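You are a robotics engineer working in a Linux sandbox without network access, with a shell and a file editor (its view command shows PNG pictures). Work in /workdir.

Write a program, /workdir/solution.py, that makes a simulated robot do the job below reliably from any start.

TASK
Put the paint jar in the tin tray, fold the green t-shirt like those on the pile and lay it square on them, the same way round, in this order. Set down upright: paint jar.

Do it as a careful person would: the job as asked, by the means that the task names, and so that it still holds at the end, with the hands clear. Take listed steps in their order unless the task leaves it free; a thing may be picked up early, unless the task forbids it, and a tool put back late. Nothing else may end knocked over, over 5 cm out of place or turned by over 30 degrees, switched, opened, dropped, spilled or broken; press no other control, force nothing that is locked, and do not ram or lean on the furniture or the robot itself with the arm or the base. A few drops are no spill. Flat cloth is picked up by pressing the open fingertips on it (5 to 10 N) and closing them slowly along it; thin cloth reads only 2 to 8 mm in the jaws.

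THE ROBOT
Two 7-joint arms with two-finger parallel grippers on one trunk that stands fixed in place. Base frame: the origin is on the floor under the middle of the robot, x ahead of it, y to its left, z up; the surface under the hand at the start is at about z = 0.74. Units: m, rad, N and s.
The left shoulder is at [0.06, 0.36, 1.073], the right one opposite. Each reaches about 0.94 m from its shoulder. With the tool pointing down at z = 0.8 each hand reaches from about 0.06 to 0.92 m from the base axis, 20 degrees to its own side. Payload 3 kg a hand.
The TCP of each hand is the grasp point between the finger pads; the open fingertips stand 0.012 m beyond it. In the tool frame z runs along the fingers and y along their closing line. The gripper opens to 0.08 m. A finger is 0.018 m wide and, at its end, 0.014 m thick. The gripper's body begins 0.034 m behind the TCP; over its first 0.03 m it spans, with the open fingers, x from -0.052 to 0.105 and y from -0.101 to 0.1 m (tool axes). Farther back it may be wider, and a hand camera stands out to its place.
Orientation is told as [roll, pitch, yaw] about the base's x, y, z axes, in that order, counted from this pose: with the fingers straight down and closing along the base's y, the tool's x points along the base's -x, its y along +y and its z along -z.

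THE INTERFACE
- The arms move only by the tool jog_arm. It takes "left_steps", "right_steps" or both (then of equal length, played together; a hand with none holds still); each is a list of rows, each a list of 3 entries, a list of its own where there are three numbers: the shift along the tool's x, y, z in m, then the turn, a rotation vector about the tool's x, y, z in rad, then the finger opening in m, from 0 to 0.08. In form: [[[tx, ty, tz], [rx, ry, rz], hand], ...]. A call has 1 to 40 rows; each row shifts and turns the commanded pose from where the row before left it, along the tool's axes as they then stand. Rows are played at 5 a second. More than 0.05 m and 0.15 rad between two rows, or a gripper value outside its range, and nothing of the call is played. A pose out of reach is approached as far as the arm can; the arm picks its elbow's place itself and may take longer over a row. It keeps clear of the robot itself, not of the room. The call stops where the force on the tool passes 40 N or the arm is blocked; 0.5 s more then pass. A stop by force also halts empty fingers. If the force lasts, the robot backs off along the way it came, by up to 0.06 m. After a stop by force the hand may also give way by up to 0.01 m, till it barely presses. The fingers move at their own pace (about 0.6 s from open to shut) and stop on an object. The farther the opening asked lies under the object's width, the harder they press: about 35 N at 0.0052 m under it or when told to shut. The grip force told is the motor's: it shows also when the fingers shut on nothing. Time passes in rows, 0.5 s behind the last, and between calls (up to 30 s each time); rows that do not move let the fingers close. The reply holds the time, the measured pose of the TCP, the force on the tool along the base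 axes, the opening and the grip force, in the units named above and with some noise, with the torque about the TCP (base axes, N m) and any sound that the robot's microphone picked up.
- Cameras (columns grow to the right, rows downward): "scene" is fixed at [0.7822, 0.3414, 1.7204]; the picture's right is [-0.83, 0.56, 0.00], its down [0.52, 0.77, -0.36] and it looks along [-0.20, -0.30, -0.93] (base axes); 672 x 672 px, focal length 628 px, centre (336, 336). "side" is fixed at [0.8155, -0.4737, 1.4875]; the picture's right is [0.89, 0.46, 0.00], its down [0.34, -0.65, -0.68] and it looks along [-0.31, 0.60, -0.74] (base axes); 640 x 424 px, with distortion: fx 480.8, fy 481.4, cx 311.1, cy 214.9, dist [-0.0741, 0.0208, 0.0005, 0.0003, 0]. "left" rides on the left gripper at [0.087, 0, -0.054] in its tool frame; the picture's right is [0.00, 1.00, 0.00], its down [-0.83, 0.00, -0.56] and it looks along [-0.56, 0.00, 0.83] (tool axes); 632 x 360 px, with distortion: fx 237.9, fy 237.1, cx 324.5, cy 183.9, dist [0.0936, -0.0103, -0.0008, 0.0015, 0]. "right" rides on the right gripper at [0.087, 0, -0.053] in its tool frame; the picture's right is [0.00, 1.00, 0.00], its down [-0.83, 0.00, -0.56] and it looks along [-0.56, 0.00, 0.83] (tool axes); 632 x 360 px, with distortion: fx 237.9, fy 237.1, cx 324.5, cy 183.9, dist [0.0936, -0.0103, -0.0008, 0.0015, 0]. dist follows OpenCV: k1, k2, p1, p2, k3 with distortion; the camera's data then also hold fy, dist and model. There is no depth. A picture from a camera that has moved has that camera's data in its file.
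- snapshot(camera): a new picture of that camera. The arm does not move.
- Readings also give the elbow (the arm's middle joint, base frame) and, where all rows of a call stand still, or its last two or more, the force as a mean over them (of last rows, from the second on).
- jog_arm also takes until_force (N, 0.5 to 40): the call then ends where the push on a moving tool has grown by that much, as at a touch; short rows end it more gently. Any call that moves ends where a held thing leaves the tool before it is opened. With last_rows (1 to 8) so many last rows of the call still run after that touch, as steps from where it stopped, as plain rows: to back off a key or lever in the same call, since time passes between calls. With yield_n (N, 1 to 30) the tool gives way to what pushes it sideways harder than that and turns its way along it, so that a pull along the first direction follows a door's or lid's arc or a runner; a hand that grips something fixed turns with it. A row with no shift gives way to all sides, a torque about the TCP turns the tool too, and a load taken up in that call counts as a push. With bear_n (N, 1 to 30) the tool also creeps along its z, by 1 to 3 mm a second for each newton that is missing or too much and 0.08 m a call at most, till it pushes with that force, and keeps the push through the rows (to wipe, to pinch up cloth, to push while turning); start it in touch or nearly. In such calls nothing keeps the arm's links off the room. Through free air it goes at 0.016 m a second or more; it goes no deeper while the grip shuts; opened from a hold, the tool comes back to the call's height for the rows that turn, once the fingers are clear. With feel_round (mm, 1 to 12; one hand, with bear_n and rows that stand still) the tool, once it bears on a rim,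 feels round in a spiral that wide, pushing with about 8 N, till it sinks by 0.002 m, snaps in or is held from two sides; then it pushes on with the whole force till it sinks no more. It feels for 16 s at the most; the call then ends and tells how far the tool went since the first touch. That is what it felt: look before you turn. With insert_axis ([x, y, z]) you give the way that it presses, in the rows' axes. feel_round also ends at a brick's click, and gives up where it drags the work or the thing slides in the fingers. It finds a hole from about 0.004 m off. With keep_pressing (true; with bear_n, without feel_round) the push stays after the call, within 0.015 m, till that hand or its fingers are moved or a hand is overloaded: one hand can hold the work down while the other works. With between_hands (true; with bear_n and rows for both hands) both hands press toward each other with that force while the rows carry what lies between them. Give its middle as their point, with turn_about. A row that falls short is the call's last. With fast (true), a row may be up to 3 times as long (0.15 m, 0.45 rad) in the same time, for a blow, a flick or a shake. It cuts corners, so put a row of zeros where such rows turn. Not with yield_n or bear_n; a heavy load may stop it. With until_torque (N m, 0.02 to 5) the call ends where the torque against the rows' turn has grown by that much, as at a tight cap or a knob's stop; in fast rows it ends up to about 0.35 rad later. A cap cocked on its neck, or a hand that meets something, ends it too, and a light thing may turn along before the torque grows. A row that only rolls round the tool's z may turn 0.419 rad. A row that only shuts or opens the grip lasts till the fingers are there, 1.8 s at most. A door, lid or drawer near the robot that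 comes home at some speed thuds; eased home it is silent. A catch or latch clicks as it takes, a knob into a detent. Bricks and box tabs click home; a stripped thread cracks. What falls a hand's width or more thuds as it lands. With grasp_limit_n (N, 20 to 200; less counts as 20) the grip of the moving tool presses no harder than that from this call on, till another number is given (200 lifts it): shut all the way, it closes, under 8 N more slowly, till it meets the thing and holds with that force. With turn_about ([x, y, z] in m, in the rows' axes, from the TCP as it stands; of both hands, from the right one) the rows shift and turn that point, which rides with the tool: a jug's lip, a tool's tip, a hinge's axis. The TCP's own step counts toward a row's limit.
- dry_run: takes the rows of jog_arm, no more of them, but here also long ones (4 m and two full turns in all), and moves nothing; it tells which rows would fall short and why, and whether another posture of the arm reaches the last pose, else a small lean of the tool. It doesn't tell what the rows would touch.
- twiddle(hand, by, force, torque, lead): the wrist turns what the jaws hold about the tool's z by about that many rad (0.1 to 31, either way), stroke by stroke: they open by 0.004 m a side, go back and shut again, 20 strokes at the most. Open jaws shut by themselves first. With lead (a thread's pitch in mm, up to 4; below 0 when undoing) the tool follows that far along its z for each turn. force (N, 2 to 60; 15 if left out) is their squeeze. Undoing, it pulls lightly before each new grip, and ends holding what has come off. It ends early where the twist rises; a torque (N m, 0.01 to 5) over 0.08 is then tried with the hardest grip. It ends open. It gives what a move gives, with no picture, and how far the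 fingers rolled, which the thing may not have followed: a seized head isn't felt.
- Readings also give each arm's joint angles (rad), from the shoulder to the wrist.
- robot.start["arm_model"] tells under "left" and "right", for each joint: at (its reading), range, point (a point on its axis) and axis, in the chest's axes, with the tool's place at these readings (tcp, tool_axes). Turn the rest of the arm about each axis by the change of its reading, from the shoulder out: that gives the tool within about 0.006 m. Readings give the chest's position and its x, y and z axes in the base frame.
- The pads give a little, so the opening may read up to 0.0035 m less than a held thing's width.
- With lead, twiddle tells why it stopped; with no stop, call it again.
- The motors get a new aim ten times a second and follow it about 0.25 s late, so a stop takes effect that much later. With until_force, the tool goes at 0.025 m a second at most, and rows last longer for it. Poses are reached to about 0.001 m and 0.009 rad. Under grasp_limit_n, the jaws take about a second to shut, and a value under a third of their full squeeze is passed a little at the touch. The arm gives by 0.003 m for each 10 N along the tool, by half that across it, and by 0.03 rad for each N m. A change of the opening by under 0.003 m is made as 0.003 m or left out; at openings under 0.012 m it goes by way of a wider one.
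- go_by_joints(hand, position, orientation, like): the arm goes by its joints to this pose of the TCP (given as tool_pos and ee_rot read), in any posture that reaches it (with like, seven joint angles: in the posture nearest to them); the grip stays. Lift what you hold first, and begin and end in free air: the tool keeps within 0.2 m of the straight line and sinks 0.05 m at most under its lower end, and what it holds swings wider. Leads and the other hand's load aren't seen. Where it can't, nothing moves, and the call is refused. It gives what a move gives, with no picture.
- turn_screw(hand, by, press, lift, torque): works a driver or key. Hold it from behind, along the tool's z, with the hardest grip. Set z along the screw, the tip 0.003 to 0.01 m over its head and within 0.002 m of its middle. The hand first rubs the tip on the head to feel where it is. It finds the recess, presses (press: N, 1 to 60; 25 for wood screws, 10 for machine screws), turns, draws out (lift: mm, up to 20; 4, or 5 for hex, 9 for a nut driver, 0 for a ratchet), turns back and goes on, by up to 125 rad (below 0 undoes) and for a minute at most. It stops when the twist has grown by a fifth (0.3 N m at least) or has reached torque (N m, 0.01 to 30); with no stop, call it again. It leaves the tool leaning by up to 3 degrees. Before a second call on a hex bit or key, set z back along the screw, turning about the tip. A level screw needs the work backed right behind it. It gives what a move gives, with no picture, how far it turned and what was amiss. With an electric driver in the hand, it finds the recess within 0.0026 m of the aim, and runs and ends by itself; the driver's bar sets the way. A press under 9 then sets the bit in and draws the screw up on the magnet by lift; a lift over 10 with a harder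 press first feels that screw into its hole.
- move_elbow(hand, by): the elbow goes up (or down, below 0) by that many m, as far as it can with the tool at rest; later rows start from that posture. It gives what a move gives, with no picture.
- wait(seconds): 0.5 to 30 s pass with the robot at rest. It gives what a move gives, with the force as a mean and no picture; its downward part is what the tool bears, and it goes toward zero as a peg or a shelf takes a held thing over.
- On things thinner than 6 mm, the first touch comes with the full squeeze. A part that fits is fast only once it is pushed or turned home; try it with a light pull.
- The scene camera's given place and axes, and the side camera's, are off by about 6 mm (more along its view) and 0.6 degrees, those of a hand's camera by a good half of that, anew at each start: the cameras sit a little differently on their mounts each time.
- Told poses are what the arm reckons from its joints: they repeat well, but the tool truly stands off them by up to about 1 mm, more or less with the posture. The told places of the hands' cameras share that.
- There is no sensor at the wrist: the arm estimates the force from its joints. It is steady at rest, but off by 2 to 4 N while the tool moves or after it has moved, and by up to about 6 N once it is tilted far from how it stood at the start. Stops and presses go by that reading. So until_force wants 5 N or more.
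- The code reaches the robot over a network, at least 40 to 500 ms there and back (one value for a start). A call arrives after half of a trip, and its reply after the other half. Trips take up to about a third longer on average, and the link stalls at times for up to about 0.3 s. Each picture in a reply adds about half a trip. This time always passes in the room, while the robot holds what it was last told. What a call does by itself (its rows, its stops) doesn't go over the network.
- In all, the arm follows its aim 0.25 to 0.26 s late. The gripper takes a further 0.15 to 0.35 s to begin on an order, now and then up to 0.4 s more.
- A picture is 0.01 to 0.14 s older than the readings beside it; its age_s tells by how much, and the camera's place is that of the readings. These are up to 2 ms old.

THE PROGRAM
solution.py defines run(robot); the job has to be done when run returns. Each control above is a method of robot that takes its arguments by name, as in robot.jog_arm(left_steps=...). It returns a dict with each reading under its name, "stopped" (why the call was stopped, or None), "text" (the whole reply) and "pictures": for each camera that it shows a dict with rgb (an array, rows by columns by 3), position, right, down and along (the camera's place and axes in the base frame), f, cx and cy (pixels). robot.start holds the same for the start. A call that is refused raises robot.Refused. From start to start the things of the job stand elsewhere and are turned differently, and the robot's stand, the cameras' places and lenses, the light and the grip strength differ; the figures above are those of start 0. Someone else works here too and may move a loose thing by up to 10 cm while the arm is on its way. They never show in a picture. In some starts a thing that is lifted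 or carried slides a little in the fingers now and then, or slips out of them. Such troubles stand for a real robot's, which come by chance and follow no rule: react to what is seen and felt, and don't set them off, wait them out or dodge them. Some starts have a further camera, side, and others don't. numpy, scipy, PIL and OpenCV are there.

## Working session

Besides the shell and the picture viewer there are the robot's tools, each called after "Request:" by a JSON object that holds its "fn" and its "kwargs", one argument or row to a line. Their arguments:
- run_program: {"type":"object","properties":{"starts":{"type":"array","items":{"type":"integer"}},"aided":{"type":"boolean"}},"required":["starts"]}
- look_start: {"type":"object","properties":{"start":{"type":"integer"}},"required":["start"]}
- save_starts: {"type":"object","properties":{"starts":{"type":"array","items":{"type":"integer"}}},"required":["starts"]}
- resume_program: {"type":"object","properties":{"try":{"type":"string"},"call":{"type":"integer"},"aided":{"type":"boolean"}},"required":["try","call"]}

Start 0 reads:
clock: 0.0
left_tool_pos: [0.5865, 0.3142, 1.0306]
left_ee_rot: [0.0, 0.0, 0.002]
left_wrist_force: [0.0, 0.0, 0.0]
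left_moment: [0.0, 0.0, 0.0]
left_width: 0.08
left_finger_force: 0.0
left_joint angles: [0.059, -0.012, 0.028, 2.194, 0.0, 0.962, 0.087]
left_elbow: [0.1382, 0.353, 1.39]
right_tool_pos: [0.6713, -0.1579, 1.0734]
right_ee_rot: [0.0, 0.0, -0.002]
right_wrist_force: [0.0, 0.0, 0.0]
right_moment: [0.0, 0.0, 0.0]
right_width: 0.08
right_finger_force: 0.1
right_joint angles: [0.257, 0.291, 0.072, 1.676, -0.023, 1.175, 0.335]
right_elbow: [0.2229, -0.311, 1.3521]
chest position: [0.0, -0.0, 1.073]
chest axes: [[1.0, -0.0002, 0.0], [0.0002, 1.0, 0.0], [0.0, 0.0, 1.0]]
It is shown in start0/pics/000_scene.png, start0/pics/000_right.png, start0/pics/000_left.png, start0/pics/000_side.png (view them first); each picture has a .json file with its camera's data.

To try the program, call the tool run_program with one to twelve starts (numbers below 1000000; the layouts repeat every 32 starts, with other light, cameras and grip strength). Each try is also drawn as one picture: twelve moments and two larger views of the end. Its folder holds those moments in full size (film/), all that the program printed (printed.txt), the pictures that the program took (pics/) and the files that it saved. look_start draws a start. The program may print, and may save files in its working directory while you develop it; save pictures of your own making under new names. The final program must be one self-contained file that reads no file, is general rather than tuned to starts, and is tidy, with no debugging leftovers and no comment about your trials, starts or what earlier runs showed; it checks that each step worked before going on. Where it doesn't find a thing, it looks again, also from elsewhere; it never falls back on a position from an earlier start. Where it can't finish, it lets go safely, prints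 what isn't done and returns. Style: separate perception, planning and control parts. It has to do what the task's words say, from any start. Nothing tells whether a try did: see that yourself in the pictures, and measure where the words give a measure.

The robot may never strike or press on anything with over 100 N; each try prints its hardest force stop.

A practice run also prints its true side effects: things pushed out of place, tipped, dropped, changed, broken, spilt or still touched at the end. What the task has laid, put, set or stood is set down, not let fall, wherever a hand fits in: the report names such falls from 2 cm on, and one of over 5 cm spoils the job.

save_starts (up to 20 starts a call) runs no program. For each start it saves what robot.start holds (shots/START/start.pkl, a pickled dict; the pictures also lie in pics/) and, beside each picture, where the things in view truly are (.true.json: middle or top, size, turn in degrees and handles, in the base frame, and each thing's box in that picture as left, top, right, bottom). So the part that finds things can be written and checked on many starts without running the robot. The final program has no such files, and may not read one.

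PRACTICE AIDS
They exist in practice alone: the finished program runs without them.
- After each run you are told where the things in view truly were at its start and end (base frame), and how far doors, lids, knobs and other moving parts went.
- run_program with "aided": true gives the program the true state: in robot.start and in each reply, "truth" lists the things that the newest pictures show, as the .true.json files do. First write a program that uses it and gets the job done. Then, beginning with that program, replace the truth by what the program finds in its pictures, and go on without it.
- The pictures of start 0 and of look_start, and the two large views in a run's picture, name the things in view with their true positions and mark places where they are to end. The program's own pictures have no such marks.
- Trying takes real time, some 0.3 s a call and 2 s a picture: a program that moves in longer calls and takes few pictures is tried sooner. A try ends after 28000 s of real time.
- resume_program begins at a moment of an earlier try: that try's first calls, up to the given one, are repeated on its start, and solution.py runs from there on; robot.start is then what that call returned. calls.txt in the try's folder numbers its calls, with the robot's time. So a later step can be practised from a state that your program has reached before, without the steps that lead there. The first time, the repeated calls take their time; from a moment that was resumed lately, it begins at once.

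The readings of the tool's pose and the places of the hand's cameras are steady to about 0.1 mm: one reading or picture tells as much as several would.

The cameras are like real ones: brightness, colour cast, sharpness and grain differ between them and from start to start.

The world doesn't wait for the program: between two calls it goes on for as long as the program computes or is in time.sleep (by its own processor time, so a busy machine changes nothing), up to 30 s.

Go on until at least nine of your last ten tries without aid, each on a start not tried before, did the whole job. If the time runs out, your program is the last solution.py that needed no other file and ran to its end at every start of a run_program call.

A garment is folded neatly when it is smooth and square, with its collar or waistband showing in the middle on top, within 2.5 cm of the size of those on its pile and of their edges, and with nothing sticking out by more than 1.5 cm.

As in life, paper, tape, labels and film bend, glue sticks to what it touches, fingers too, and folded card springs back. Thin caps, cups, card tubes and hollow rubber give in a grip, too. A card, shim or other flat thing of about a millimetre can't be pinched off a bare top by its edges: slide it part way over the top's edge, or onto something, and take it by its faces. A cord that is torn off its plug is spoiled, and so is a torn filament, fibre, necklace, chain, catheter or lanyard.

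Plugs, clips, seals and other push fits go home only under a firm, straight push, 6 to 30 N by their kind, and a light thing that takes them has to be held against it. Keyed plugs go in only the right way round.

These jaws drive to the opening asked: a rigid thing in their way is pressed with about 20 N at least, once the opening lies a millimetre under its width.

```bash
cd /workdir; ls -laR . | head -50; nproc; free -g; python3 -c "import numpy, scipy, cv2, PIL; print(numpy.__version__, scipy.__version__, cv2.__version__, PIL.__version__)"; for f in start0/pics/*.json; do echo $f; cat $f; echo; done
```

```text
.:
total 16
drwxr-xr-x  4 agent agent 4096 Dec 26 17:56 .
drwxr-xr-x 22 root  root  4096 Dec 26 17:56 ..
drwxr-xr-x  2 agent agent 4096 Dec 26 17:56 pics
drwxr-xr-x  3 agent agent 4096 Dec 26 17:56 start0

./pics:
total 8
drwxr-xr-x 2 agent agent 4096 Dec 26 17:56 .
drwxr-xr-x 4 agent agent 4096 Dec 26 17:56 ..

./start0:
total 12
drwxr-xr-x 3 agent agent 4096 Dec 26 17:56 .
drwxr-xr-x 4 agent agent 4096 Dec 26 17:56 ..
drwxr-xr-x 2 agent agent 4096 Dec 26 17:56 pics

./start0/pics:
total 1608
drwxr-xr-x 2 agent agent   4096 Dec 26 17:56 .
drwxr-xr-x 3 agent agent   4096 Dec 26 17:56 ..
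-rw-r--r-- 1 agent agent    272 Jan  1  1970 000_left.json
-rw-r--r-- 1 agent agent 265451 Jan  1  1970 000_left.png
-rw-r--r-- 1 agent agent    273 Jan  1  1970 000_right.json
-rw-r--r-- 1 agent agent 272737 Jan  1  1970 000_right.png
-rw-r--r-- 1 agent agent    197 Jan  1  1970 000_scene.json
-rw-r--r-- 1 agent agent 747872 Jan  1  1970 000_scene.png
-rw-r--r-- 1 agent agent    274 Jan  1  1970 000_side.json
-rw-r--r-- 1 agent agent 330662 Jan  1  1970 000_side.png
2
               total        used        free      shared  buff/cache   available
Mem:               3           0           3           0           0           3
Swap:              0           0           0
2.3.5 1.16.1 4.12.0 12.3.0
start0/pics/000_left.json
{"position": [0.5008, 0.3145, 1.0843], "right": [-0.0019, 1.0, 0.0002], "down": [0.8278, 0.0015, 0.561], "along": [0.561, 0.0012, -0.8278], "f": 237.9, "cx": 324.5, "cy": 183.9, "fy": 237.1, "dist": [0.0936, -0.0103, -0.0008, 0.0015, 0], "model": "radial", "age_s": 0.027}
start0/pics/000_right.json
{"position": [0.585, -0.1573, 1.1262], "right": [0.0007, 1.0, -0.0013], "down": [0.827, 0.0001, 0.5621], "along": [0.5621, -0.0015, -0.827], "f": 237.9, "cx": 324.5, "cy": 183.9, "fy": 237.1, "dist": [0.0936, -0.0103, -0.0008, 0.0015, 0], "model": "radial", "age_s": 0.018}
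start0/pics/000_scene.json
{"position": [0.7822, 0.3414, 1.7204], "right": [-0.8317, 0.5552, 0.0], "down": [0.517, 0.7745, -0.3644], "along": [-0.2023, -0.3031, -0.9312], "f": 628.4, "cx": 336.0, "cy": 336.0, "age_s": 0.065}
start0/pics/000_side.json
{"position": [0.8155, -0.4737, 1.4875], "right": [0.8873, 0.4612, 0.0], "down": [0.34, -0.6542, -0.6756], "along": [-0.3116, 0.5994, -0.7373], "f": 480.8, "cx": 311.1, "cy": 214.9, "fy": 481.4, "dist": [-0.0741, 0.0208, 0.0005, 0.0003, 0], "model": "radial", "age_s": 0.092}
```

View /workdir/start0/pics/000_scene.png

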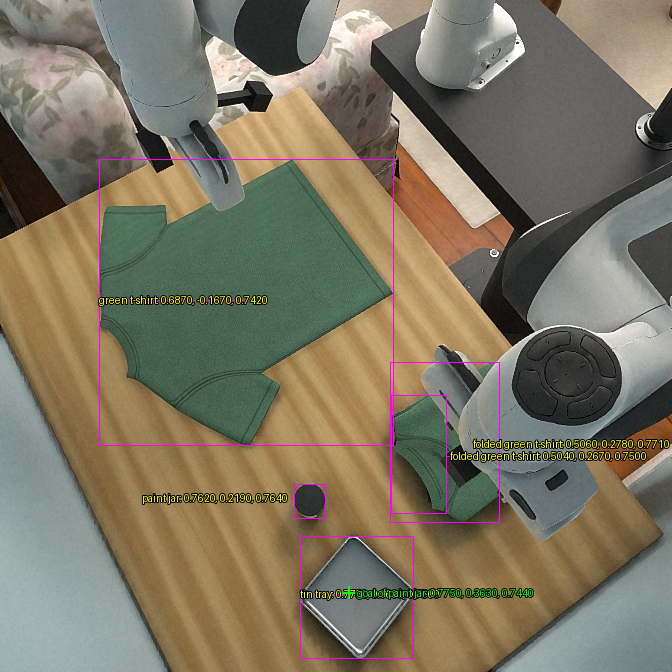

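View /workdir/start0/pics/000_side.png

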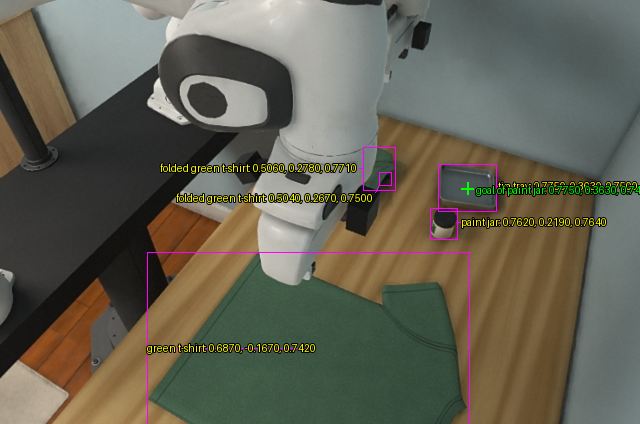

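View /workdir/start0/pics/000_left.png

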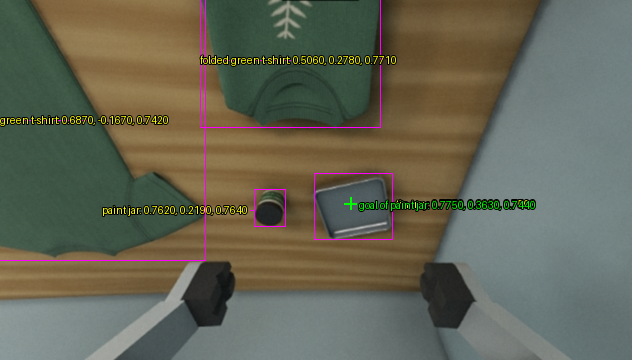

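View /workdir/start0/pics/000_right.png

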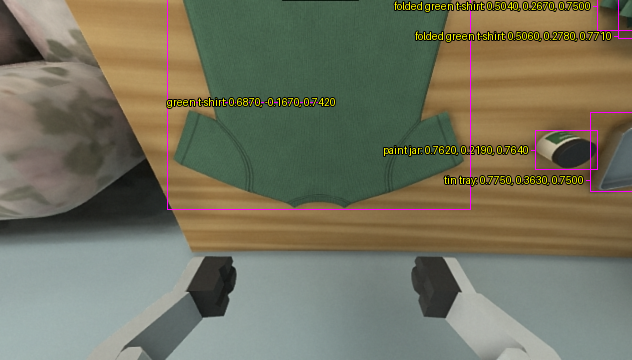

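Request:
{"fn": "save_starts", "kwargs": {
  "starts": [0,1,2,3,4,5,6,7,8,9,10,11,12,13,14,15]
}}

```text
shots/0: start.pkl, pics/000_scene.true.json, pics/000_right.true.json, pics/000_left.true.json, pics/000_side.true.json
shots/1: start.pkl, pics/000_scene.true.json, pics/000_right.true.json, pics/000_left.true.json, pics/000_side.true.json
shots/2: start.pkl, pics/000_scene.true.json, pics/000_right.true.json, pics/000_left.true.json, pics/000_side.true.json
shots/3: start.pkl, pics/000_scene.true.json, pics/000_right.true.json, pics/000_left.true.json, pics/000_side.true.json
shots/4: start.pkl, pics/000_scene.true.json, pics/000_right.true.json, pics/000_left.true.json, pics/000_side.true.json
shots/5: start.pkl, pics/000_scene.true.json, pics/000_right.true.json, pics/000_left.true.json, pics/000_side.true.json
shots/6: start.pkl, pics/000_scene.true.json, pics/000_right.true.json, pics/000_left.true.json, pics/000_side.true.json
shots/7: start.pkl, pics/000_scene.true.json, pics/000_right.true.json, pics/000_left.true.json, pics/000_side.true.json
shots/8: start.pkl, pics/000_scene.true.json, pics/000_right.true.json, pics/000_left.true.json, pics/000_side.true.json
shots/9: start.pkl, pics/000_scene.true.json, pics/000_right.true.json, pics/000_left.true.json, pics/000_side.true.json
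shots/10: start.pkl, pics/000_scene.true.json, pics/000_right.true.json, pics/000_left.true.json, pics/000_side.true.json
shots/11: start.pkl, pics/000_scene.true.json, pics/000_right.true.json, pics/000_left.true.json, pics/000_side.true.json
shots/12: start.pkl, pics/000_scene.true.json, pics/000_right.true.json, pics/000_left.true.json, pics/000_side.true.json
shots/13: start.pkl, pics/000_scene.true.json, pics/000_right.true.json, pics/000_left.true.json, pics/000_side.true.json
shots/14: start.pkl, pics/000_scene.true.json, pics/000_right.true.json, pics/000_left.true.json, pics/000_side.true.json
shots/15: start.pkl, pics/000_scene.true.json, pics/000_right.true.json, pics/000_left.true.json, pics/000_side.true.json
```

```bash
cd /workdir; ls -R shots/0 shots/1; cat shots/0/pics/000_scene.true.json; echo; python3 -c "
import pickle
d=pickle.load(open('shots/0/start.pkl','rb'))
for k,v in d.items():
    if k=='pictures':
        for c,p in v.items(): print(c,{a:(b.shape if a=='rgb' else b) for a,b in p.items()})
    else: print(k,repr(v))
"
```

```text
shots/0:
pics
start.pkl

shots/0/pics:
000_left.json
000_left.png
000_left.true.json
000_right.json
000_right.png
000_right.true.json
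000_scene.json
000_scene.png
000_scene.true.json
000_side.json
000_side.png
000_side.true.json

shots/1:
pics
start.pkl

shots/1/pics:
000_left.json
000_left.png
000_left.true.json
000_right.json
000_right.png
000_right.true.json
000_scene.json
000_scene.png
000_scene.true.json
000_side.json
000_side.png
000_side.true.json
{"time_s": 0.0, "things": [{"name": "paint jar", "centre": [0.762, 0.219, 0.764], "size": [0.044, 0.044, 0.048], "yaw": -107.0, "tilt": 0, "foot_top_z": [0.74, 0.788], "box": [294, 484, 325, 518]}, {"name": "tin tray", "top": [0.775, 0.363, 0.744], "size": [0.108, 0.108], "yaw": -75.0}, {"name": "green t-shirt", "centre": [0.687, -0.167, 0.742], "corners": [[0.801, -0.42, 0.743], [0.803, 0.085, 0.743], [0.456, 0.001, 0.742], [0.455, -0.332, 0.742]], "top_z": 0.748, "own_corners": [[0.455, -0.332, 0.742], [0.456, 0.001, 0.742], [0.803, 0.085, 0.743], [0.801, -0.42, 0.743]], "lies_open": 1.0, "neck": [0.89, -0.168, 0.742], "box": [99, 159, 393, 445]}, {"name": "folded green t-shirt", "centre": [0.506, 0.278, 0.771], "size": [0.189, 0.229, 0.021], "yaw": -92.0, "tilt": 0, "foot_top_z": [0.761, 0.782], "box": [390, 362, 499, 522]}, {"name": "folded green t-shirt", "centre": [0.504, 0.267, 0.75], "size": [0.189, 0.229, 0.021], "yaw": -94.0, "tilt": 0, "foot_top_z": [0.738, 0.762], "box": [391, 395, 446, 513]}, {"name": "tin tray", "centre": [0.775, 0.363, 0.75], "size": [0.12, 0.12, 0.02], "yaw": -75.0, "tilt": 0, "foot_top_z": [0.74, 0.76], "box": [300, 536, 413, 658]}]}
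stopped None
text 'clock: 0.0\nleft_tool_pos: [0.5865, 0.3142, 1.0306]\nleft_ee_rot: [0.0, 0.0, 0.002]\nleft_wrist_force: [0.0, 0.0, 0.0]\nleft_moment: [0.0, 0.0, 0.0]\nleft_width: 0.08\nleft_finger_force: 0.0\nleft_joint angles: [0.059, -0.012, 0.028, 2.194, 0.0, 0.962, 0.087]\nleft_elbow: [0.1382, 0.353, 1.39]\nright_tool_pos: [0.6713, -0.1579, 1.0734]\nright_ee_rot: [0.0, 0.0, -0.002]\nright_wrist_force: [0.0, 0.0, 0.0]\nright_moment: [0.0, 0.0, 0.0]\nright_width: 0.08\nright_finger_force: 0.1\nright_joint angles: [0.257, 0.291, 0.072, 1.676, -0.023, 1.175, 0.335]\nright_elbow: [0.2229, -0.311, 1.3521]\nchest position: [0.0, -0.0, 1.073]\nchest axes: [[1.0, -0.0002, 0.0], [0.0002, 1.0, 0.0], [0.0, 0.0, 1.0]]'
clock 0.0
left_tool_pos [0.5865, 0.3142, 1.0306]
left_ee_rot [0.0, 0.0, 0.002]
left_wrist_force [0.0, 0.0, 0.0]
left_moment [0.0, 0.0, 0.0]
left_width 0.08
left_finger_force 0.0
left_joint angles [0.059, -0.012, 0.028, 2.194, 0.0, 0.962, 0.087]
left_elbow [0.1382, 0.353, 1.39]
right_tool_pos [0.6713, -0.1579, 1.0734]
right_ee_rot [0.0, 0.0, -0.002]
right_wrist_force [0.0, 0.0, 0.0]
right_moment [0.0, 0.0, 0.0]
right_width 0.08
right_finger_force 0.1
right_joint angles [0.257, 0.291, 0.072, 1.676, -0.023, 1.175, 0.335]
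right_elbow [0.2229, -0.311, 1.3521]
chest position [0.0, -0.0, 1.073]
chest axes [[1.0, -0.0002, 0.0], [0.0002, 1.0, 0.0], [0.0, 0.0, 1.0]]
scene {'position': array([0.7822, 0.3414, 1.7204]), 'right': array([-0.8317,  0.5552,  0.    ]), 'down': array([ 0.517 ,  0.7745, -0.3644]), 'along': array([-0.2023, -0.3031, -0.9312]), 'f': 628.4, 'cx': 336.0, 'cy': 336.0, 'age_s': 0.065, 'rgb': (672, 672, 3)}
right {'position': array([ 0.585 , -0.1573,  1.1262]), 'right': array([ 7.0e-04,  1.0e+00, -1.3e-03]), 'down': array([8.270e-01, 1.000e-04, 5.621e-01]), 'along': array([ 0.5621, -0.0015, -0.827 ]), 'f': 237.9, 'cx': 324.5, 'cy': 183.9, 'fy': 237.1, 'dist': array([ 0.0936, -0.0103, -0.0008,  0.0015,  0.    ]), 'model': 'radial', 'age_s': 0.018, 'rgb': (360, 632, 3)}
left {'position': array([0.5008, 0.3145, 1.0843]), 'right': array([-1.9e-03,  1.0e+00,  2.0e-04]), 'down': array([0.8278, 0.0015, 0.561 ]), 'along': array([ 0.561 ,  0.0012, -0.8278]), 'f': 237.9, 'cx': 324.5, 'cy': 183.9, 'fy': 237.1, 'dist': array([ 0.0936, -0.0103, -0.0008,  0.0015,  0.    ]), 'model': 'radial', 'age_s': 0.027, 'rgb': (360, 632, 3)}
side {'position': array([ 0.8155, -0.4737,  1.4875]), 'right': array([0.8873, 0.4612, 0.    ]), 'down': array([ 0.34  , -0.6542, -0.6756]), 'along': array([-0.3116,  0.5994, -0.7373]), 'f': 480.8, 'cx': 311.1, 'cy': 214.9, 'fy': 481.4, 'dist': array([-0.0741,  0.0208,  0.0005,  0.0003,  0.    ]), 'model': 'radial', 'age_s': 0.092, 'rgb': (424, 640, 3)}
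arm_model {'left': {'at': [0.05899, -0.01257, 0.02723, 2.19336, 0.00017, 0.96133, 0.08727], 'range': [[-2.86234, 2.86234], [-1.72788, 1.72788], [-2.86234, 2.86234], [0.10472, 3.03687], [-2.86234, 2.86234], [-0.57596, 3.12414], [-3.64774, 2.07694]], 'point': [[0.06, 0.36, 0.0], [0.06, 0.36, 0.0], [0.056, 0.3602, 0.316], [0.1382, 0.3531, 0.317], [0.4989, 0.322, 0.1646], [0.4989, 0.322, 0.1646], [0.5865, 0.3144, 0.0576]], 'axis': [[0.0, 0.0, -1.0], [0.059, 0.9983, 0.0], [0.0125, -0.0007, -0.9999], [0.0862, 0.9963, 0.0003], [-0.8166, 0.0704, 0.5729], [0.086, 0.9963, 0.0001], [0.0005, -0.0002, 1.0]], 'slides': [False, False, False, False, False, False, False], 'tcp': [0.5865, 0.3144, -0.0424], 'tool_axes': [[-1.0, -0.0012, 0.0005], [-0.0012, 1.0, 0.0002], [-0.0005, 0.0002, -1.0]]}, 'right': {'at': [0.25674, 0.29182, 0.07138, 1.67464, -0.02339, 1.1753, 0.33545], 'range': [[-2.86234, 2.86234], [-1.72788, 1.72788], [-2.86234, 2.86234], [0.10472, 3.03687], [-2.86234, 2.86234], [-0.57596, 3.12414], [-3.64774, 2.07694]], 'point': [[0.06, -0.36, 0.0], [0.06, -0.36, 0.0], [0.1479, -0.3369, 0.3026], [0.2227, -0.3112, 0.279], [0.5882, -0.1865, 0.2073], [0.5882, -0.1865, 0.2073], [0.6714, -0.1577, 0.1004]], 'axis': [[0.0, 0.0, 1.0], [-0.254, 0.9672, 0.0], [0.2783, 0.0731, 0.9577], [-0.3193, 0.9474, 0.0205], [0.8721, 0.3023, -0.3848], [-0.3279, 0.9447, -0.0011], [0.0009, -0.0009, -1.0]], 'slides': [False, False, False, False, False, False, False], 'tcp': [0.6715, -0.1578, 0.0004], 'tool_axes': [[-1.0, 0.0013, -0.0009], [0.0013, 1.0, -0.0009], [0.0009, -0.0009, -1.0]]}}
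```

Request:
{"fn": "save_starts", "kwargs": {
  "starts": [16,17,18,19,20,21,22,23,24,25,26,27,28,29,30,31]
}}

```text
shots/16: start.pkl, pics/000_scene.true.json, pics/000_right.true.json, pics/000_left.true.json, pics/000_side.true.json
shots/17: start.pkl, pics/000_scene.true.json, pics/000_right.true.json, pics/000_left.true.json, pics/000_side.true.json
shots/18: start.pkl, pics/000_scene.true.json, pics/000_right.true.json, pics/000_left.true.json, pics/000_side.true.json
shots/19: start.pkl, pics/000_scene.true.json, pics/000_right.true.json, pics/000_left.true.json, pics/000_side.true.json
shots/20: start.pkl, pics/000_scene.true.json, pics/000_right.true.json, pics/000_left.true.json, pics/000_side.true.json
shots/21: start.pkl, pics/000_scene.true.json, pics/000_right.true.json, pics/000_left.true.json, pics/000_side.true.json
shots/22: start.pkl, pics/000_scene.true.json, pics/000_right.true.json, pics/000_left.true.json, pics/000_side.true.json
shots/23: start.pkl, pics/000_scene.true.json, pics/000_right.true.json, pics/000_left.true.json, pics/000_side.true.json
shots/24: start.pkl, pics/000_scene.true.json, pics/000_right.true.json, pics/000_left.true.json, pics/000_side.true.json
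shots/25: start.pkl, pics/000_scene.true.json, pics/000_right.true.json, pics/000_left.true.json, pics/000_side.true.json
shots/26: start.pkl, pics/000_scene.true.json, pics/000_right.true.json, pics/000_left.true.json, pics/000_side.true.json
shots/27: start.pkl, pics/000_scene.true.json, pics/000_right.true.json, pics/000_left.true.json, pics/000_side.true.json
shots/28: start.pkl, pics/000_scene.true.json, pics/000_right.true.json, pics/000_left.true.json, pics/000_side.true.json
shots/29: start.pkl, pics/000_scene.true.json, pics/000_right.true.json, pics/000_left.true.json, pics/000_side.true.json
shots/30: start.pkl, pics/000_scene.true.json, pics/000_right.true.json, pics/000_left.true.json, pics/000_side.true.json
shots/31: start.pkl, pics/000_scene.true.json, pics/000_right.true.json, pics/000_left.true.json, pics/000_side.true.json
```

```bash
cd /workdir; mkdir -p tmp; cat > tools_montage.py <<'E'
import pickle, sys, numpy as np, cv2
def mont(ims, cols, size=None):
    if size: ims=[cv2.resize(i,size,interpolation=cv2.INTER_AREA) for i in ims]
    h,w=ims[0].shape[:2]
    rows=(len(ims)+cols-1)//cols
    out=np.zeros((rows*h,cols*w,3),np.uint8)
    for k,i in enumerate(ims): out[k//cols*h:k//cols*h+h,k%cols*w:k%cols*w+w]=i
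    return out
E
python3 - <<'E'
import pickle, json, numpy as np, cv2
from tools_montage import mont
for b in range(0,32,8):
    ims=[]
    for s in range(b,b+8):
        try: d=pickle.load(open(f'shots/{s}/start.pkl','rb'))
        except Exception as e: print(e); continue
        im=d['pictures']['scene']['rgb'][...,::-1].copy()
        cv2.putText(im,str(s),(10,40),0,1.3,(0,0,255),3)
        ims.append(im)
    if ims: cv2.imwrite(f'tmp/m{b}.png',mont(ims,4,(500,500)))
for s in range(32):
    try: d=pickle.load(open(f'shots/{s}/start.pkl','rb'))
    except: continue
    print('==',s,list(d['pictures']),d['left_tool_pos'],d['right_tool_pos'],d['chest position'],d['pictures']['scene']['position'],d['pictures']['scene']['f'])
    seen=set()
    for c in d['pictures']:
        for t in json.load(open(f'shots/{s}/pics/000_{c}.true.json'))['things']:
            t.pop('box',None)
            k=json.dumps(t)
            if k not in seen:
                seen.add(k)
                if 'top' in t: continue
                if 'corners' in t: print('   ',t['name'],t['centre'],t['own_corners'],t['neck'])
                else: print('   ',t['name'],t['centre'],t['size'],t['yaw'],t['foot_top_z'])
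E
```

```text
== 0 ['scene', 'right', 'left', 'side'] [0.5865, 0.3142, 1.0306] [0.6713, -0.1579, 1.0734] [0.0, -0.0, 1.073] [0.7822 0.3414 1.7204] 628.4
    paint jar [0.762, 0.219, 0.764] [0.044, 0.044, 0.048] -107.0 [0.74, 0.788]
    green t-shirt [0.687, -0.167, 0.742] [[0.455, -0.332, 0.742], [0.456, 0.001, 0.742], [0.803, 0.085, 0.743], [0.801, -0.42, 0.743]] [0.89, -0.168, 0.742]
    folded green t-shirt [0.506, 0.278, 0.771] [0.189, 0.229, 0.021] -92.0 [0.761, 0.782]
    folded green t-shirt [0.504, 0.267, 0.75] [0.189, 0.229, 0.021] -94.0 [0.738, 0.762]
    tin tray [0.775, 0.363, 0.75] [0.12, 0.12, 0.02] -75.0 [0.74, 0.76]
== 1 ['scene', 'right', 'left', 'side'] [0.5503, 0.3361, 1.0505] [0.6131, -0.2721, 1.0363] [-0.0001, 0.0001, 1.0732] [ 0.8583 -0.0489  1.691 ] 647.4
    paint jar [0.612, 0.181, 0.764] [0.044, 0.044, 0.048] -23.0 [0.74, 0.788]
    green t-shirt [0.628, -0.182, 0.742] [[0.427, -0.384, 0.742], [0.372, -0.056, 0.742], [0.7, 0.086, 0.743], [0.783, -0.412, 0.743]] [0.828, -0.149, 0.742]
    folded green t-shirt [0.538, 0.379, 0.771] [0.189, 0.229, 0.021] -89.0 [0.761, 0.782]
    folded green t-shirt [0.537, 0.37, 0.75] [0.189, 0.229, 0.021] -92.0 [0.738, 0.762]
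    tin tray [0.837, 0.258, 0.75] [0.12, 0.12, 0.02] -104.0 [0.74, 0.76]
== 2 ['scene', 'right', 'left', 'side'] [0.4454, 0.2542, 1.0011] [0.6348, -0.2076, 1.0297] [-0.0001, 0.0, 1.0731] [0.4854 0.3743 1.6992] 692.2
    paint jar [0.718, 0.163, 0.764] [0.044, 0.044, 0.048] 61.0 [0.74, 0.788]
    green t-shirt [0.644, -0.183, 0.742] [[0.411, -0.347, 0.742], [0.414, -0.014, 0.742], [0.762, 0.068, 0.743], [0.756, -0.437, 0.743]] [0.847, -0.185, 0.742]
    folded green t-shirt [0.522, 0.376, 0.771] [0.189, 0.229, 0.021] -82.0 [0.761, 0.782]
    folded green t-shirt [0.524, 0.373, 0.75] [0.189, 0.229, 0.021] -84.0 [0.738, 0.762]
    tin tray [0.758, 0.363, 0.75] [0.12, 0.12, 0.02] -104.0 [0.74, 0.76]
== 3 ['scene', 'right', 'left', 'side'] [0.6329, 0.2813, 1.0465] [0.6584, -0.2323, 1.0475] [-0.0001, -0.0001, 1.0729] [0.8822 0.1288 1.7033] 682.1
    paint jar [0.785, 0.201, 0.764] [0.044, 0.044, 0.048] 78.0 [0.74, 0.788]
    green t-shirt [0.645, -0.192, 0.742] [[0.434, -0.384, 0.742], [0.396, -0.054, 0.742], [0.73, 0.071, 0.743], [0.788, -0.43, 0.743]] [0.846, -0.169, 0.742]
    folded green t-shirt [0.518, 0.344, 0.771] [0.189, 0.229, 0.021] -99.0 [0.761, 0.782]
    folded green t-shirt [0.514, 0.331, 0.75] [0.189, 0.229, 0.021] -102.0 [0.738, 0.762]
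    tin tray [0.752, 0.381, 0.75] [0.12, 0.12, 0.02] -112.0 [0.74, 0.76]
== 4 ['scene', 'right', 'left', 'side'] [0.4393, 0.2911, 1.0277] [0.6368, -0.1222, 0.9829] [-0.0, -0.0, 1.0729] [0.5299 0.0041 1.7525] 590.4
    paint jar [0.697, 0.277, 0.764] [0.044, 0.044, 0.048] -109.0 [0.74, 0.788]
    green t-shirt [0.614, -0.089, 0.742] [[0.4, -0.278, 0.742], [0.367, 0.054, 0.742], [0.704, 0.173, 0.743], [0.753, -0.329, 0.743]] [0.816, -0.07, 0.742]
    folded green t-shirt [0.498, 0.408, 0.771] [0.189, 0.229, 0.021] -90.0 [0.761, 0.782]
    folded green t-shirt [0.496, 0.399, 0.75] [0.189, 0.229, 0.021] -93.0 [0.738, 0.762]
== 5 ['scene', 'right', 'left', 'side'] [0.4751, 0.2967, 1.0335] [0.5892, -0.2184, 1.0047] [0.0, 0.0, 1.073] [0.8288 0.3556 1.7023] 633.3
    paint jar [0.752, 0.16, 0.764] [0.044, 0.044, 0.048] 116.0 [0.74, 0.788]
    green t-shirt [0.717, -0.141, 0.742] [[0.47, -0.282, 0.742], [0.504, 0.049, 0.742], [0.857, 0.099, 0.743], [0.805, -0.403, 0.743]] [0.919, -0.161, 0.742]
    folded green t-shirt [0.568, 0.3, 0.771] [0.189, 0.229, 0.021] -79.0 [0.761, 0.782]
    folded green t-shirt [0.57, 0.298, 0.75] [0.189, 0.229, 0.021] -81.0 [0.738, 0.762]
== 6 ['scene', 'right', 'left', 'side'] [0.4666, 0.2746, 0.9894] [0.5829, -0.1875, 1.0525] [-0.0001, 0.0001, 1.0729] [0.4402 0.2335 1.7378] 573.1
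    paint jar [0.791, 0.128, 0.764] [0.044, 0.044, 0.048] 72.0 [0.74, 0.788]
    green t-shirt [0.639, -0.169, 0.742] [[0.447, -0.38, 0.742], [0.378, -0.054, 0.742], [0.699, 0.102, 0.743], [0.803, -0.392, 0.743]] [0.837, -0.127, 0.742]
    folded green t-shirt [0.528, 0.242, 0.771] [0.189, 0.229, 0.021] -99.0 [0.761, 0.782]
    folded green t-shirt [0.524, 0.229, 0.75] [0.189, 0.229, 0.021] -102.0 [0.738, 0.762]
    tin tray [0.811, 0.346, 0.75] [0.12, 0.12, 0.02] -66.0 [0.74, 0.76]
== 7 ['scene', 'right', 'left', 'side'] [0.4958, 0.2556, 1.0045] [0.5472, -0.2257, 1.0301] [0.0, 0.0, 1.0729] [0.8281 0.0662 1.7133] 636.2
    paint jar [0.613, 0.112, 0.764] [0.044, 0.044, 0.048] 14.0 [0.74, 0.788]
    green t-shirt [0.693, -0.156, 0.742] [[0.466, -0.328, 0.742], [0.458, 0.005, 0.742], [0.802, 0.099, 0.743], [0.814, -0.405, 0.743]] [0.896, -0.151, 0.742]
    folded green t-shirt [0.51, 0.316, 0.771] [0.189, 0.229, 0.021] -83.0 [0.761, 0.782]
    folded green t-shirt [0.512, 0.312, 0.75] [0.189, 0.229, 0.021] -86.0 [0.738, 0.762]
    tin tray [0.773, 0.364, 0.75] [0.12, 0.12, 0.02] -80.0 [0.74, 0.76]
== 8 ['scene', 'right', 'left', 'side'] [0.4617, 0.245, 0.9825] [0.6041, -0.2219, 1.0333] [-0.0, -0.0, 1.073] [0.7888 0.1936 1.7125] 652.5
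    paint jar [0.715, 0.158, 0.764] [0.044, 0.044, 0.048] -130.0 [0.74, 0.788]
    green t-shirt [0.632, -0.173, 0.742] [[0.435, -0.379, 0.742], [0.374, -0.052, 0.742], [0.698, 0.096, 0.743], [0.791, -0.4, 0.743]] [0.831, -0.136, 0.742]
    folded green t-shirt [0.523, 0.34, 0.771] [0.189, 0.229, 0.021] -72.0 [0.761, 0.782]
    folded green t-shirt [0.525, 0.335, 0.75] [0.189, 0.229, 0.021] -75.0 [0.738, 0.762]
    tin tray [0.783, 0.349, 0.75] [0.12, 0.12, 0.02] -92.0 [0.74, 0.76]
== 9 ['scene', 'right', 'left', 'side'] [0.5067, 0.3066, 0.973] [0.6479, -0.1496, 0.9949] [0.0, 0.0001, 1.0731] [0.5867 0.3141 1.7541] 672.8
    paint jar [0.743, 0.203, 0.764] [0.044, 0.044, 0.048] -86.0 [0.74, 0.788]
    green t-shirt [0.558, -0.112, 0.742] [[0.351, -0.308, 0.742], [0.307, 0.022, 0.742], [0.639, 0.153, 0.743], [0.705, -0.347, 0.743]] [0.759, -0.085, 0.742]
    folded green t-shirt [0.484, 0.356, 0.771] [0.189, 0.229, 0.021] -79.0 [0.761, 0.782]
    folded green t-shirt [0.486, 0.354, 0.75] [0.189, 0.229, 0.021] -82.0 [0.738, 0.762]
    tin tray [0.742, 0.406, 0.75] [0.12, 0.12, 0.02] -95.0 [0.74, 0.76]
== 10 ['scene', 'right', 'left', 'side'] [0.529, 0.278, 1.051] [0.5926, -0.1407, 1.0598] [-0.0002, 0.0001, 1.0731] [0.7081 0.2977 1.7665] 604.9
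    paint jar [0.675, 0.203, 0.764] [0.044, 0.044, 0.048] -158.0 [0.74, 0.788]
    green t-shirt [0.597, -0.113, 0.742] [[0.418, -0.335, 0.742], [0.329, -0.014, 0.742], [0.641, 0.16, 0.743], [0.775, -0.326, 0.743]] [0.792, -0.06, 0.742]
    folded green t-shirt [0.481, 0.356, 0.771] [0.189, 0.229, 0.021] -107.0 [0.761, 0.782]
    folded green t-shirt [0.477, 0.349, 0.75] [0.189, 0.229, 0.021] -110.0 [0.738, 0.762]
    tin tray [0.774, 0.399, 0.75] [0.12, 0.12, 0.02] -118.0 [0.74, 0.76]
== 11 ['scene', 'right', 'left', 'side'] [0.5757, 0.3708, 1.0002] [0.5987, -0.2254, 0.9815] [0.0002, -0.0001, 1.0728] [0.9416 0.2796 2.0409] 918.6
    paint jar [0.64, 0.182, 0.764] [0.044, 0.044, 0.048] 101.0 [0.74, 0.788]
    green t-shirt [0.701, -0.177, 0.742] [[0.46, -0.329, 0.742], [0.48, 0.003, 0.742], [0.83, 0.069, 0.743], [0.801, -0.435, 0.743]] [0.904, -0.188, 0.742]
    folded green t-shirt [0.567, 0.358, 0.771] [0.189, 0.229, 0.021] -99.0 [0.761, 0.782]
    folded green t-shirt [0.564, 0.345, 0.75] [0.189, 0.229, 0.021] -102.0 [0.738, 0.762]
    tin tray [0.83, 0.35, 0.75] [0.12, 0.12, 0.02] -85.0 [0.74, 0.76]
== 12 ['scene', 'right', 'left', 'side'] [0.4649, 0.288, 1.0692] [0.6416, -0.2769, 0.9747] [0.0001, 0.0, 1.073] [ 0.8961 -0.0865  1.7077] 608.4
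    paint jar [0.801, 0.166, 0.764] [0.044, 0.044, 0.048] 95.0 [0.74, 0.788]
    green t-shirt [0.641, -0.193, 0.742] [[0.419, -0.371, 0.742], [0.401, -0.039, 0.742], [0.742, 0.065, 0.744], [0.769, -0.439, 0.743]] [0.844, -0.182, 0.742]
    folded green t-shirt [0.572, 0.329, 0.771] [0.189, 0.229, 0.021] -89.0 [0.761, 0.782]
    folded green t-shirt [0.571, 0.32, 0.75] [0.189, 0.229, 0.021] -91.0 [0.738, 0.762]
== 13 ['scene', 'right', 'left', 'side'] [0.5767, 0.3331, 1.0433] [0.5904, -0.1377, 1.0197] [-0.0, -0.0001, 1.0729] [0.6887 0.3334 2.1003] 867.7
    paint jar [0.626, 0.203, 0.764] [0.044, 0.044, 0.048] -127.0 [0.74, 0.788]
    green t-shirt [0.494, -0.108, 0.742] [[0.27, -0.284, 0.742], [0.256, 0.049, 0.742], [0.598, 0.149, 0.743], [0.619, -0.355, 0.743]] [0.697, -0.099, 0.742]
    folded green t-shirt [0.427, 0.287, 0.771] [0.189, 0.229, 0.021] -96.0 [0.761, 0.782]
    tin tray [0.683, 0.376, 0.75] [0.12, 0.12, 0.02] -113.0 [0.74, 0.76]
    folded green t-shirt [0.424, 0.273, 0.75] [0.189, 0.229, 0.021] -99.0 [0.738, 0.762]
== 14 ['scene', 'right', 'left', 'side'] [0.5707, 0.2836, 1.0526] [0.5755, -0.2041, 0.9944] [0.0001, 0.0001, 1.0731] [0.8041 0.2146 1.7003] 715.3
    paint jar [0.68, 0.15, 0.764] [0.044, 0.044, 0.048] -93.0 [0.74, 0.788]
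    green t-shirt [0.554, -0.136, 0.742] [[0.327, -0.308, 0.742], [0.318, 0.025, 0.742], [0.662, 0.119, 0.743], [0.676, -0.385, 0.743]] [0.757, -0.131, 0.742]
    folded green t-shirt [0.483, 0.363, 0.771] [0.189, 0.229, 0.021] -93.0 [0.761, 0.782]
    folded green t-shirt [0.481, 0.351, 0.75] [0.189, 0.229, 0.021] -96.0 [0.738, 0.762]
    tin tray [0.707, 0.37, 0.75] [0.12, 0.12, 0.02] -91.0 [0.74, 0.76]
== 15 ['scene', 'right', 'left', 'side'] [0.6194, 0.2768, 1.0177] [0.6323, -0.2645, 0.9883] [0.0001, 0.0002, 1.073] [ 0.6011 -0.0257  1.7539] 749.5
    paint jar [0.776, 0.197, 0.764] [0.044, 0.044, 0.048] 40.0 [0.74, 0.788]
    green t-shirt [0.646, -0.152, 0.742] [[0.394, -0.286, 0.742], [0.439, 0.044, 0.742], [0.793, 0.083, 0.743], [0.726, -0.417, 0.743]] [0.847, -0.179, 0.742]
    folded green t-shirt [0.511, 0.311, 0.771] [0.189, 0.229, 0.021] -91.0 [0.761, 0.782]
    folded green t-shirt [0.509, 0.301, 0.75] [0.189, 0.229, 0.021] -93.0 [0.738, 0.762]
    tin tray [0.821, 0.336, 0.75] [0.12, 0.12, 0.02] -90.0 [0.74, 0.76]
== 16 ['scene', 'right', 'left', 'side'] [0.4694, 0.2406, 0.9789] [0.6197, -0.1876, 1.0732] [0.0, -0.0, 1.073] [0.6633 0.1409 1.7431] 615.4
    paint jar [0.647, 0.151, 0.764] [0.044, 0.044, 0.048] 70.0 [0.74, 0.788]
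    green t-shirt [0.64, -0.186, 0.742] [[0.406, -0.349, 0.742], [0.412, -0.016, 0.742], [0.759, 0.064, 0.743], [0.75, -0.44, 0.743]] [0.843, -0.19, 0.742]
    folded green t-shirt [0.472, 0.367, 0.771] [0.189, 0.229, 0.021] -88.0 [0.761, 0.782]
    folded green t-shirt [0.472, 0.359, 0.75] [0.189, 0.229, 0.021] -90.0 [0.738, 0.762]
    tin tray [0.721, 0.323, 0.75] [0.12, 0.12, 0.02] -54.0 [0.74, 0.76]
== 17 ['scene', 'right', 'left', 'side'] [0.5232, 0.3394, 1.0256] [0.5563, -0.1796, 1.0119] [-0.0002, -0.0001, 1.073] [0.5758 0.2095 1.7319] 602.7
    paint jar [0.619, 0.181, 0.764] [0.044, 0.044, 0.048] 31.0 [0.74, 0.788]
    green t-shirt [0.51, -0.17, 0.742] [[0.3, -0.363, 0.742], [0.26, -0.033, 0.742], [0.594, 0.094, 0.743], [0.654, -0.407, 0.743]] [0.711, -0.146, 0.742]
    folded green t-shirt [0.418, 0.343, 0.771] [0.189, 0.229, 0.021] -77.0 [0.761, 0.782]
    folded green t-shirt [0.42, 0.341, 0.75] [0.189, 0.229, 0.021] -79.0 [0.738, 0.762]
    tin tray [0.654, 0.335, 0.75] [0.12, 0.12, 0.02] -89.0 [0.74, 0.76]
== 18 ['scene', 'right', 'left', 'side'] [0.5008, 0.2614, 1.0492] [0.5944, -0.2041, 0.9927] [-0.0001, -0.0001, 1.0733] [0.872  0.046  1.6632] 720.6
    paint jar [0.766, 0.198, 0.764] [0.044, 0.044, 0.048] 83.0 [0.74, 0.788]
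    green t-shirt [0.646, -0.152, 0.742] [[0.417, -0.323, 0.742], [0.412, 0.01, 0.742], [0.757, 0.102, 0.743], [0.765, -0.402, 0.743]] [0.849, -0.149, 0.742]
    folded green t-shirt [0.539, 0.298, 0.771] [0.189, 0.229, 0.021] -90.0 [0.761, 0.782]
    folded green t-shirt [0.538, 0.289, 0.75] [0.189, 0.229, 0.021] -93.0 [0.738, 0.762]
    tin tray [0.766, 0.307, 0.75] [0.12, 0.12, 0.02] -100.0 [0.74, 0.76]
== 19 ['scene', 'right', 'left', 'side'] [0.4845, 0.3249, 0.999] [0.5327, -0.2177, 0.9741] [0.0, 0.0001, 1.0731] [0.4697 0.2702 1.743 ] 594.1
    paint jar [0.795, 0.205, 0.764] [0.044, 0.044, 0.048] -115.0 [0.74, 0.788]
    green t-shirt [0.633, -0.155, 0.742] [[0.475, -0.393, 0.742], [0.357, -0.081, 0.742], [0.651, 0.122, 0.743], [0.829, -0.351, 0.743]] [0.822, -0.083, 0.742]
    folded green t-shirt [0.486, 0.224, 0.771] [0.189, 0.229, 0.021] -84.0 [0.761, 0.782]
    folded green t-shirt [0.488, 0.219, 0.75] [0.189, 0.229, 0.021] -87.0 [0.738, 0.762]
    tin tray [0.767, 0.369, 0.75] [0.12, 0.12, 0.02] -86.0 [0.74, 0.76]
== 20 ['scene', 'right', 'left', 'side'] [0.5043, 0.2552, 1.0294] [0.5781, -0.2266, 1.0765] [0.0001, -0.0001, 1.0728] [0.764  0.2255 1.7386] 598.4
    paint jar [0.787, 0.154, 0.764] [0.044, 0.044, 0.048] 171.0 [0.74, 0.788]
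    green t-shirt [0.605, -0.183, 0.742] [[0.379, -0.357, 0.742], [0.368, -0.025, 0.742], [0.711, 0.073, 0.743], [0.729, -0.431, 0.743]] [0.808, -0.176, 0.742]
    folded green t-shirt [0.516, 0.228, 0.771] [0.189, 0.229, 0.021] -81.0 [0.761, 0.782]
    folded green t-shirt [0.518, 0.226, 0.75] [0.189, 0.229, 0.021] -83.0 [0.738, 0.762]
    tin tray [0.82, 0.343, 0.75] [0.12, 0.12, 0.02] -57.0 [0.74, 0.76]
== 21 ['scene', 'right', 'left', 'side'] [0.4646, 0.2674, 1.0537] [0.5431, -0.2066, 1.0524] [0.0002, 0.0001, 1.073] [0.5969 0.4073 1.6834] 716.6
    paint jar [0.758, 0.176, 0.764] [0.044, 0.044, 0.048] 106.0 [0.74, 0.788]
    green t-shirt [0.608, -0.168, 0.742] [[0.387, -0.348, 0.742], [0.367, -0.016, 0.742], [0.706, 0.091, 0.743], [0.739, -0.412, 0.743]] [0.811, -0.155, 0.742]
    folded green t-shirt [0.512, 0.299, 0.771] [0.189, 0.229, 0.021] -81.0 [0.761, 0.782]
    folded green t-shirt [0.514, 0.297, 0.75] [0.189, 0.229, 0.021] -83.0 [0.738, 0.762]
== 22 ['scene', 'right', 'left', 'side'] [0.5564, 0.2563, 1.0062] [0.6463, -0.2133, 1.048] [0.0, -0.0001, 1.0731] [0.5855 0.3377 1.7562] 653.8
    paint jar [0.78, 0.175, 0.764] [0.044, 0.044, 0.048] -163.0 [0.74, 0.788]
    green t-shirt [0.55, -0.16, 0.742] [[0.294, -0.286, 0.742], [0.349, 0.043, 0.742], [0.705, 0.07, 0.743], [0.621, -0.428, 0.743]] [0.75, -0.194, 0.742]
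    folded green t-shirt [0.418, 0.286, 0.771] [0.189, 0.229, 0.021] -95.0 [0.761, 0.782]
    folded green t-shirt [0.416, 0.273, 0.75] [0.189, 0.229, 0.021] -97.0 [0.738, 0.762]
    tin tray [0.663, 0.377, 0.75] [0.12, 0.12, 0.02] -60.0 [0.74, 0.76]
== 23 ['scene', 'right', 'left', 'side'] [0.5676, 0.2758, 0.9829] [0.5449, -0.1462, 1.0514] [0.0001, -0.0, 1.073] [0.9027 0.1491 1.7425] 679.6
    paint jar [0.707, 0.155, 0.764] [0.044, 0.044, 0.048] -31.0 [0.74, 0.788]
    green t-shirt [0.675, -0.161, 0.742] [[0.443, -0.327, 0.742], [0.444, 0.006, 0.742], [0.79, 0.091, 0.743], [0.789, -0.414, 0.743]] [0.878, -0.162, 0.742]
    folded green t-shirt [0.506, 0.234, 0.771] [0.189, 0.229, 0.021] -82.0 [0.761, 0.782]
    folded green t-shirt [0.508, 0.231, 0.75] [0.189, 0.229, 0.021] -85.0 [0.738, 0.762]
    tin tray [0.85, 0.328, 0.75] [0.12, 0.12, 0.02] -54.0 [0.74, 0.76]
== 24 ['scene', 'right', 'left', 'side'] [0.5803, 0.3051, 1.0575] [0.661, -0.168, 0.9834] [-0.0001, -0.0, 1.0731] [0.7082 0.2359 1.7687] 594.8
    paint jar [0.785, 0.175, 0.764] [0.044, 0.044, 0.048] 89.0 [0.74, 0.788]
    green t-shirt [0.657, -0.148, 0.742] [[0.493, -0.381, 0.742], [0.383, -0.067, 0.742], [0.682, 0.128, 0.743], [0.848, -0.349, 0.743]] [0.848, -0.081, 0.742]
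    folded green t-shirt [0.524, 0.378, 0.771] [0.189, 0.229, 0.021] -80.0 [0.761, 0.782]
    folded green t-shirt [0.526, 0.376, 0.75] [0.189, 0.229, 0.021] -82.0 [0.738, 0.762]
    tin tray [0.817, 0.362, 0.75] [0.12, 0.12, 0.02] -107.0 [0.74, 0.76]
== 25 ['scene', 'right', 'left', 'side'] [0.556, 0.3295, 1.0527] [0.5939, -0.2409, 1.0362] [0.0001, 0.0001, 1.073] [ 0.723  -0.0798  1.71  ] 571.1
    paint jar [0.701, 0.183, 0.764] [0.044, 0.044, 0.048] 18.0 [0.74, 0.788]
    green t-shirt [0.511, -0.137, 0.742] [[0.273, -0.295, 0.742], [0.286, 0.038, 0.742], [0.636, 0.11, 0.743], [0.616, -0.394, 0.743]] [0.714, -0.145, 0.742]
    folded green t-shirt [0.431, 0.298, 0.771] [0.189, 0.229, 0.021] -86.0 [0.761, 0.782]
    folded green t-shirt [0.433, 0.292, 0.75] [0.189, 0.229, 0.021] -88.0 [0.738, 0.762]
    tin tray [0.723, 0.324, 0.75] [0.12, 0.12, 0.02] -75.0 [0.74, 0.76]
== 26 ['scene', 'right', 'left', 'side'] [0.5644, 0.2519, 1.0716] [0.5062, -0.2162, 1.0464] [0.0002, 0.0001, 1.0732] [0.7059 0.294  1.7287] 601.5
    paint jar [0.741, 0.125, 0.764] [0.044, 0.044, 0.048] 115.0 [0.74, 0.788]
    green t-shirt [0.622, -0.169, 0.742] [[0.374, -0.31, 0.742], [0.409, 0.021, 0.742], [0.763, 0.07, 0.743], [0.71, -0.432, 0.743]] [0.824, -0.19, 0.742]
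    folded green t-shirt [0.482, 0.374, 0.771] [0.189, 0.229, 0.021] -99.0 [0.761, 0.782]
    folded green t-shirt [0.479, 0.36, 0.75] [0.189, 0.229, 0.021] -101.0 [0.738, 0.762]
    tin tray [0.786, 0.355, 0.75] [0.12, 0.12, 0.02] -85.0 [0.74, 0.76]
== 27 ['scene', 'right', 'left', 'side'] [0.5955, 0.3302, 1.0121] [0.4066, -0.0585, 1.0662] [0.0, -0.0, 1.0731] [ 0.8569 -0.0088  1.7049] 595.3
    paint jar [0.711, 0.314, 0.764] [0.044, 0.044, 0.048] 139.0 [0.74, 0.788]
    green t-shirt [0.669, -0.074, 0.742] [[0.436, -0.239, 0.742], [0.439, 0.094, 0.742], [0.786, 0.178, 0.743], [0.782, -0.327, 0.743]] [0.872, -0.075, 0.742]
    folded green t-shirt [0.576, 0.492, 0.771] [0.189, 0.229, 0.021] -81.0 [0.761, 0.782]
    folded green t-shirt [0.578, 0.49, 0.75] [0.189, 0.229, 0.021] -84.0 [0.738, 0.762]
    tin tray [0.839, 0.388, 0.75] [0.12, 0.12, 0.02] -116.0 [0.74, 0.76]
== 28 ['scene', 'right', 'left', 'side'] [0.5605, 0.2986, 1.0269] [0.6457, -0.1558, 1.0261] [-0.0, 0.0001, 1.0729] [0.7181 0.3136 1.7368] 631.4
    paint jar [0.674, 0.169, 0.764] [0.044, 0.044, 0.048] 141.0 [0.74, 0.788]
    green t-shirt [0.529, -0.177, 0.742] [[0.3, -0.347, 0.742], [0.295, -0.014, 0.742], [0.64, 0.077, 0.743], [0.648, -0.428, 0.743]] [0.732, -0.174, 0.742]
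    folded green t-shirt [0.43, 0.283, 0.771] [0.189, 0.229, 0.021] -102.0 [0.761, 0.782]
    folded green t-shirt [0.427, 0.272, 0.75] [0.189, 0.229, 0.021] -105.0 [0.738, 0.762]
    tin tray [0.675, 0.388, 0.75] [0.12, 0.12, 0.02] -114.0 [0.74, 0.76]
== 29 ['scene', 'right', 'left', 'side'] [0.5344, 0.274, 0.985] [0.5458, -0.1281, 0.9954] [-0.0, 0.0002, 1.0729] [0.7975 0.1707 1.7358] 674.1
    paint jar [0.724, 0.197, 0.764] [0.044, 0.044, 0.048] -137.0 [0.74, 0.788]
    green t-shirt [0.668, -0.168, 0.742] [[0.435, -0.333, 0.742], [0.438, 0.0, 0.742], [0.785, 0.083, 0.743], [0.781, -0.422, 0.743]] [0.871, -0.17, 0.742]
    folded green t-shirt [0.568, 0.385, 0.771] [0.189, 0.229, 0.021] -78.0 [0.761, 0.782]
    folded green t-shirt [0.57, 0.383, 0.75] [0.189, 0.229, 0.021] -81.0 [0.738, 0.762]
    tin tray [0.811, 0.34, 0.75] [0.12, 0.12, 0.02] -79.0 [0.74, 0.76]
== 30 ['scene', 'right', 'left', 'side'] [0.4957, 0.283, 0.982] [0.6142, -0.1928, 1.0642] [-0.0, 0.0002, 1.073] [0.8706 0.2565 1.7366] 638.1
    paint jar [0.715, 0.168, 0.764] [0.044, 0.044, 0.048] -178.0 [0.74, 0.788]
    green t-shirt [0.599, -0.161, 0.742] [[0.381, -0.344, 0.742], [0.355, -0.012, 0.742], [0.694, 0.1, 0.743], [0.733, -0.403, 0.743]] [0.801, -0.145, 0.742]
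    folded green t-shirt [0.529, 0.238, 0.771] [0.189, 0.229, 0.021] -77.0 [0.761, 0.782]
    folded green t-shirt [0.531, 0.236, 0.75] [0.189, 0.229, 0.021] -79.0 [0.738, 0.762]
    tin tray [0.843, 0.34, 0.75] [0.12, 0.12, 0.02] -130.0 [0.74, 0.76]
== 31 ['scene', 'right', 'left', 'side'] [0.4772, 0.2991, 1.059] [0.561, -0.1647, 1.0166] [-0.0001, 0.0001, 1.073] [0.6646 0.405  1.7261] 647.0
    paint jar [0.769, 0.119, 0.764] [0.044, 0.044, 0.048] 55.0 [0.74, 0.788]
    green t-shirt [0.55, -0.159, 0.742] [[0.341, -0.353, 0.742], [0.3, -0.023, 0.742], [0.633, 0.105, 0.743], [0.695, -0.396, 0.743]] [0.751, -0.134, 0.742]
    folded green t-shirt [0.419, 0.309, 0.771] [0.189, 0.229, 0.021] -93.0 [0.761, 0.782]
    folded green t-shirt [0.417, 0.298, 0.75] [0.189, 0.229, 0.021] -96.0 [0.738, 0.762]
    tin tray [0.719, 0.353, 0.75] [0.12, 0.12, 0.02] -125.0 [0.74, 0.76]
```

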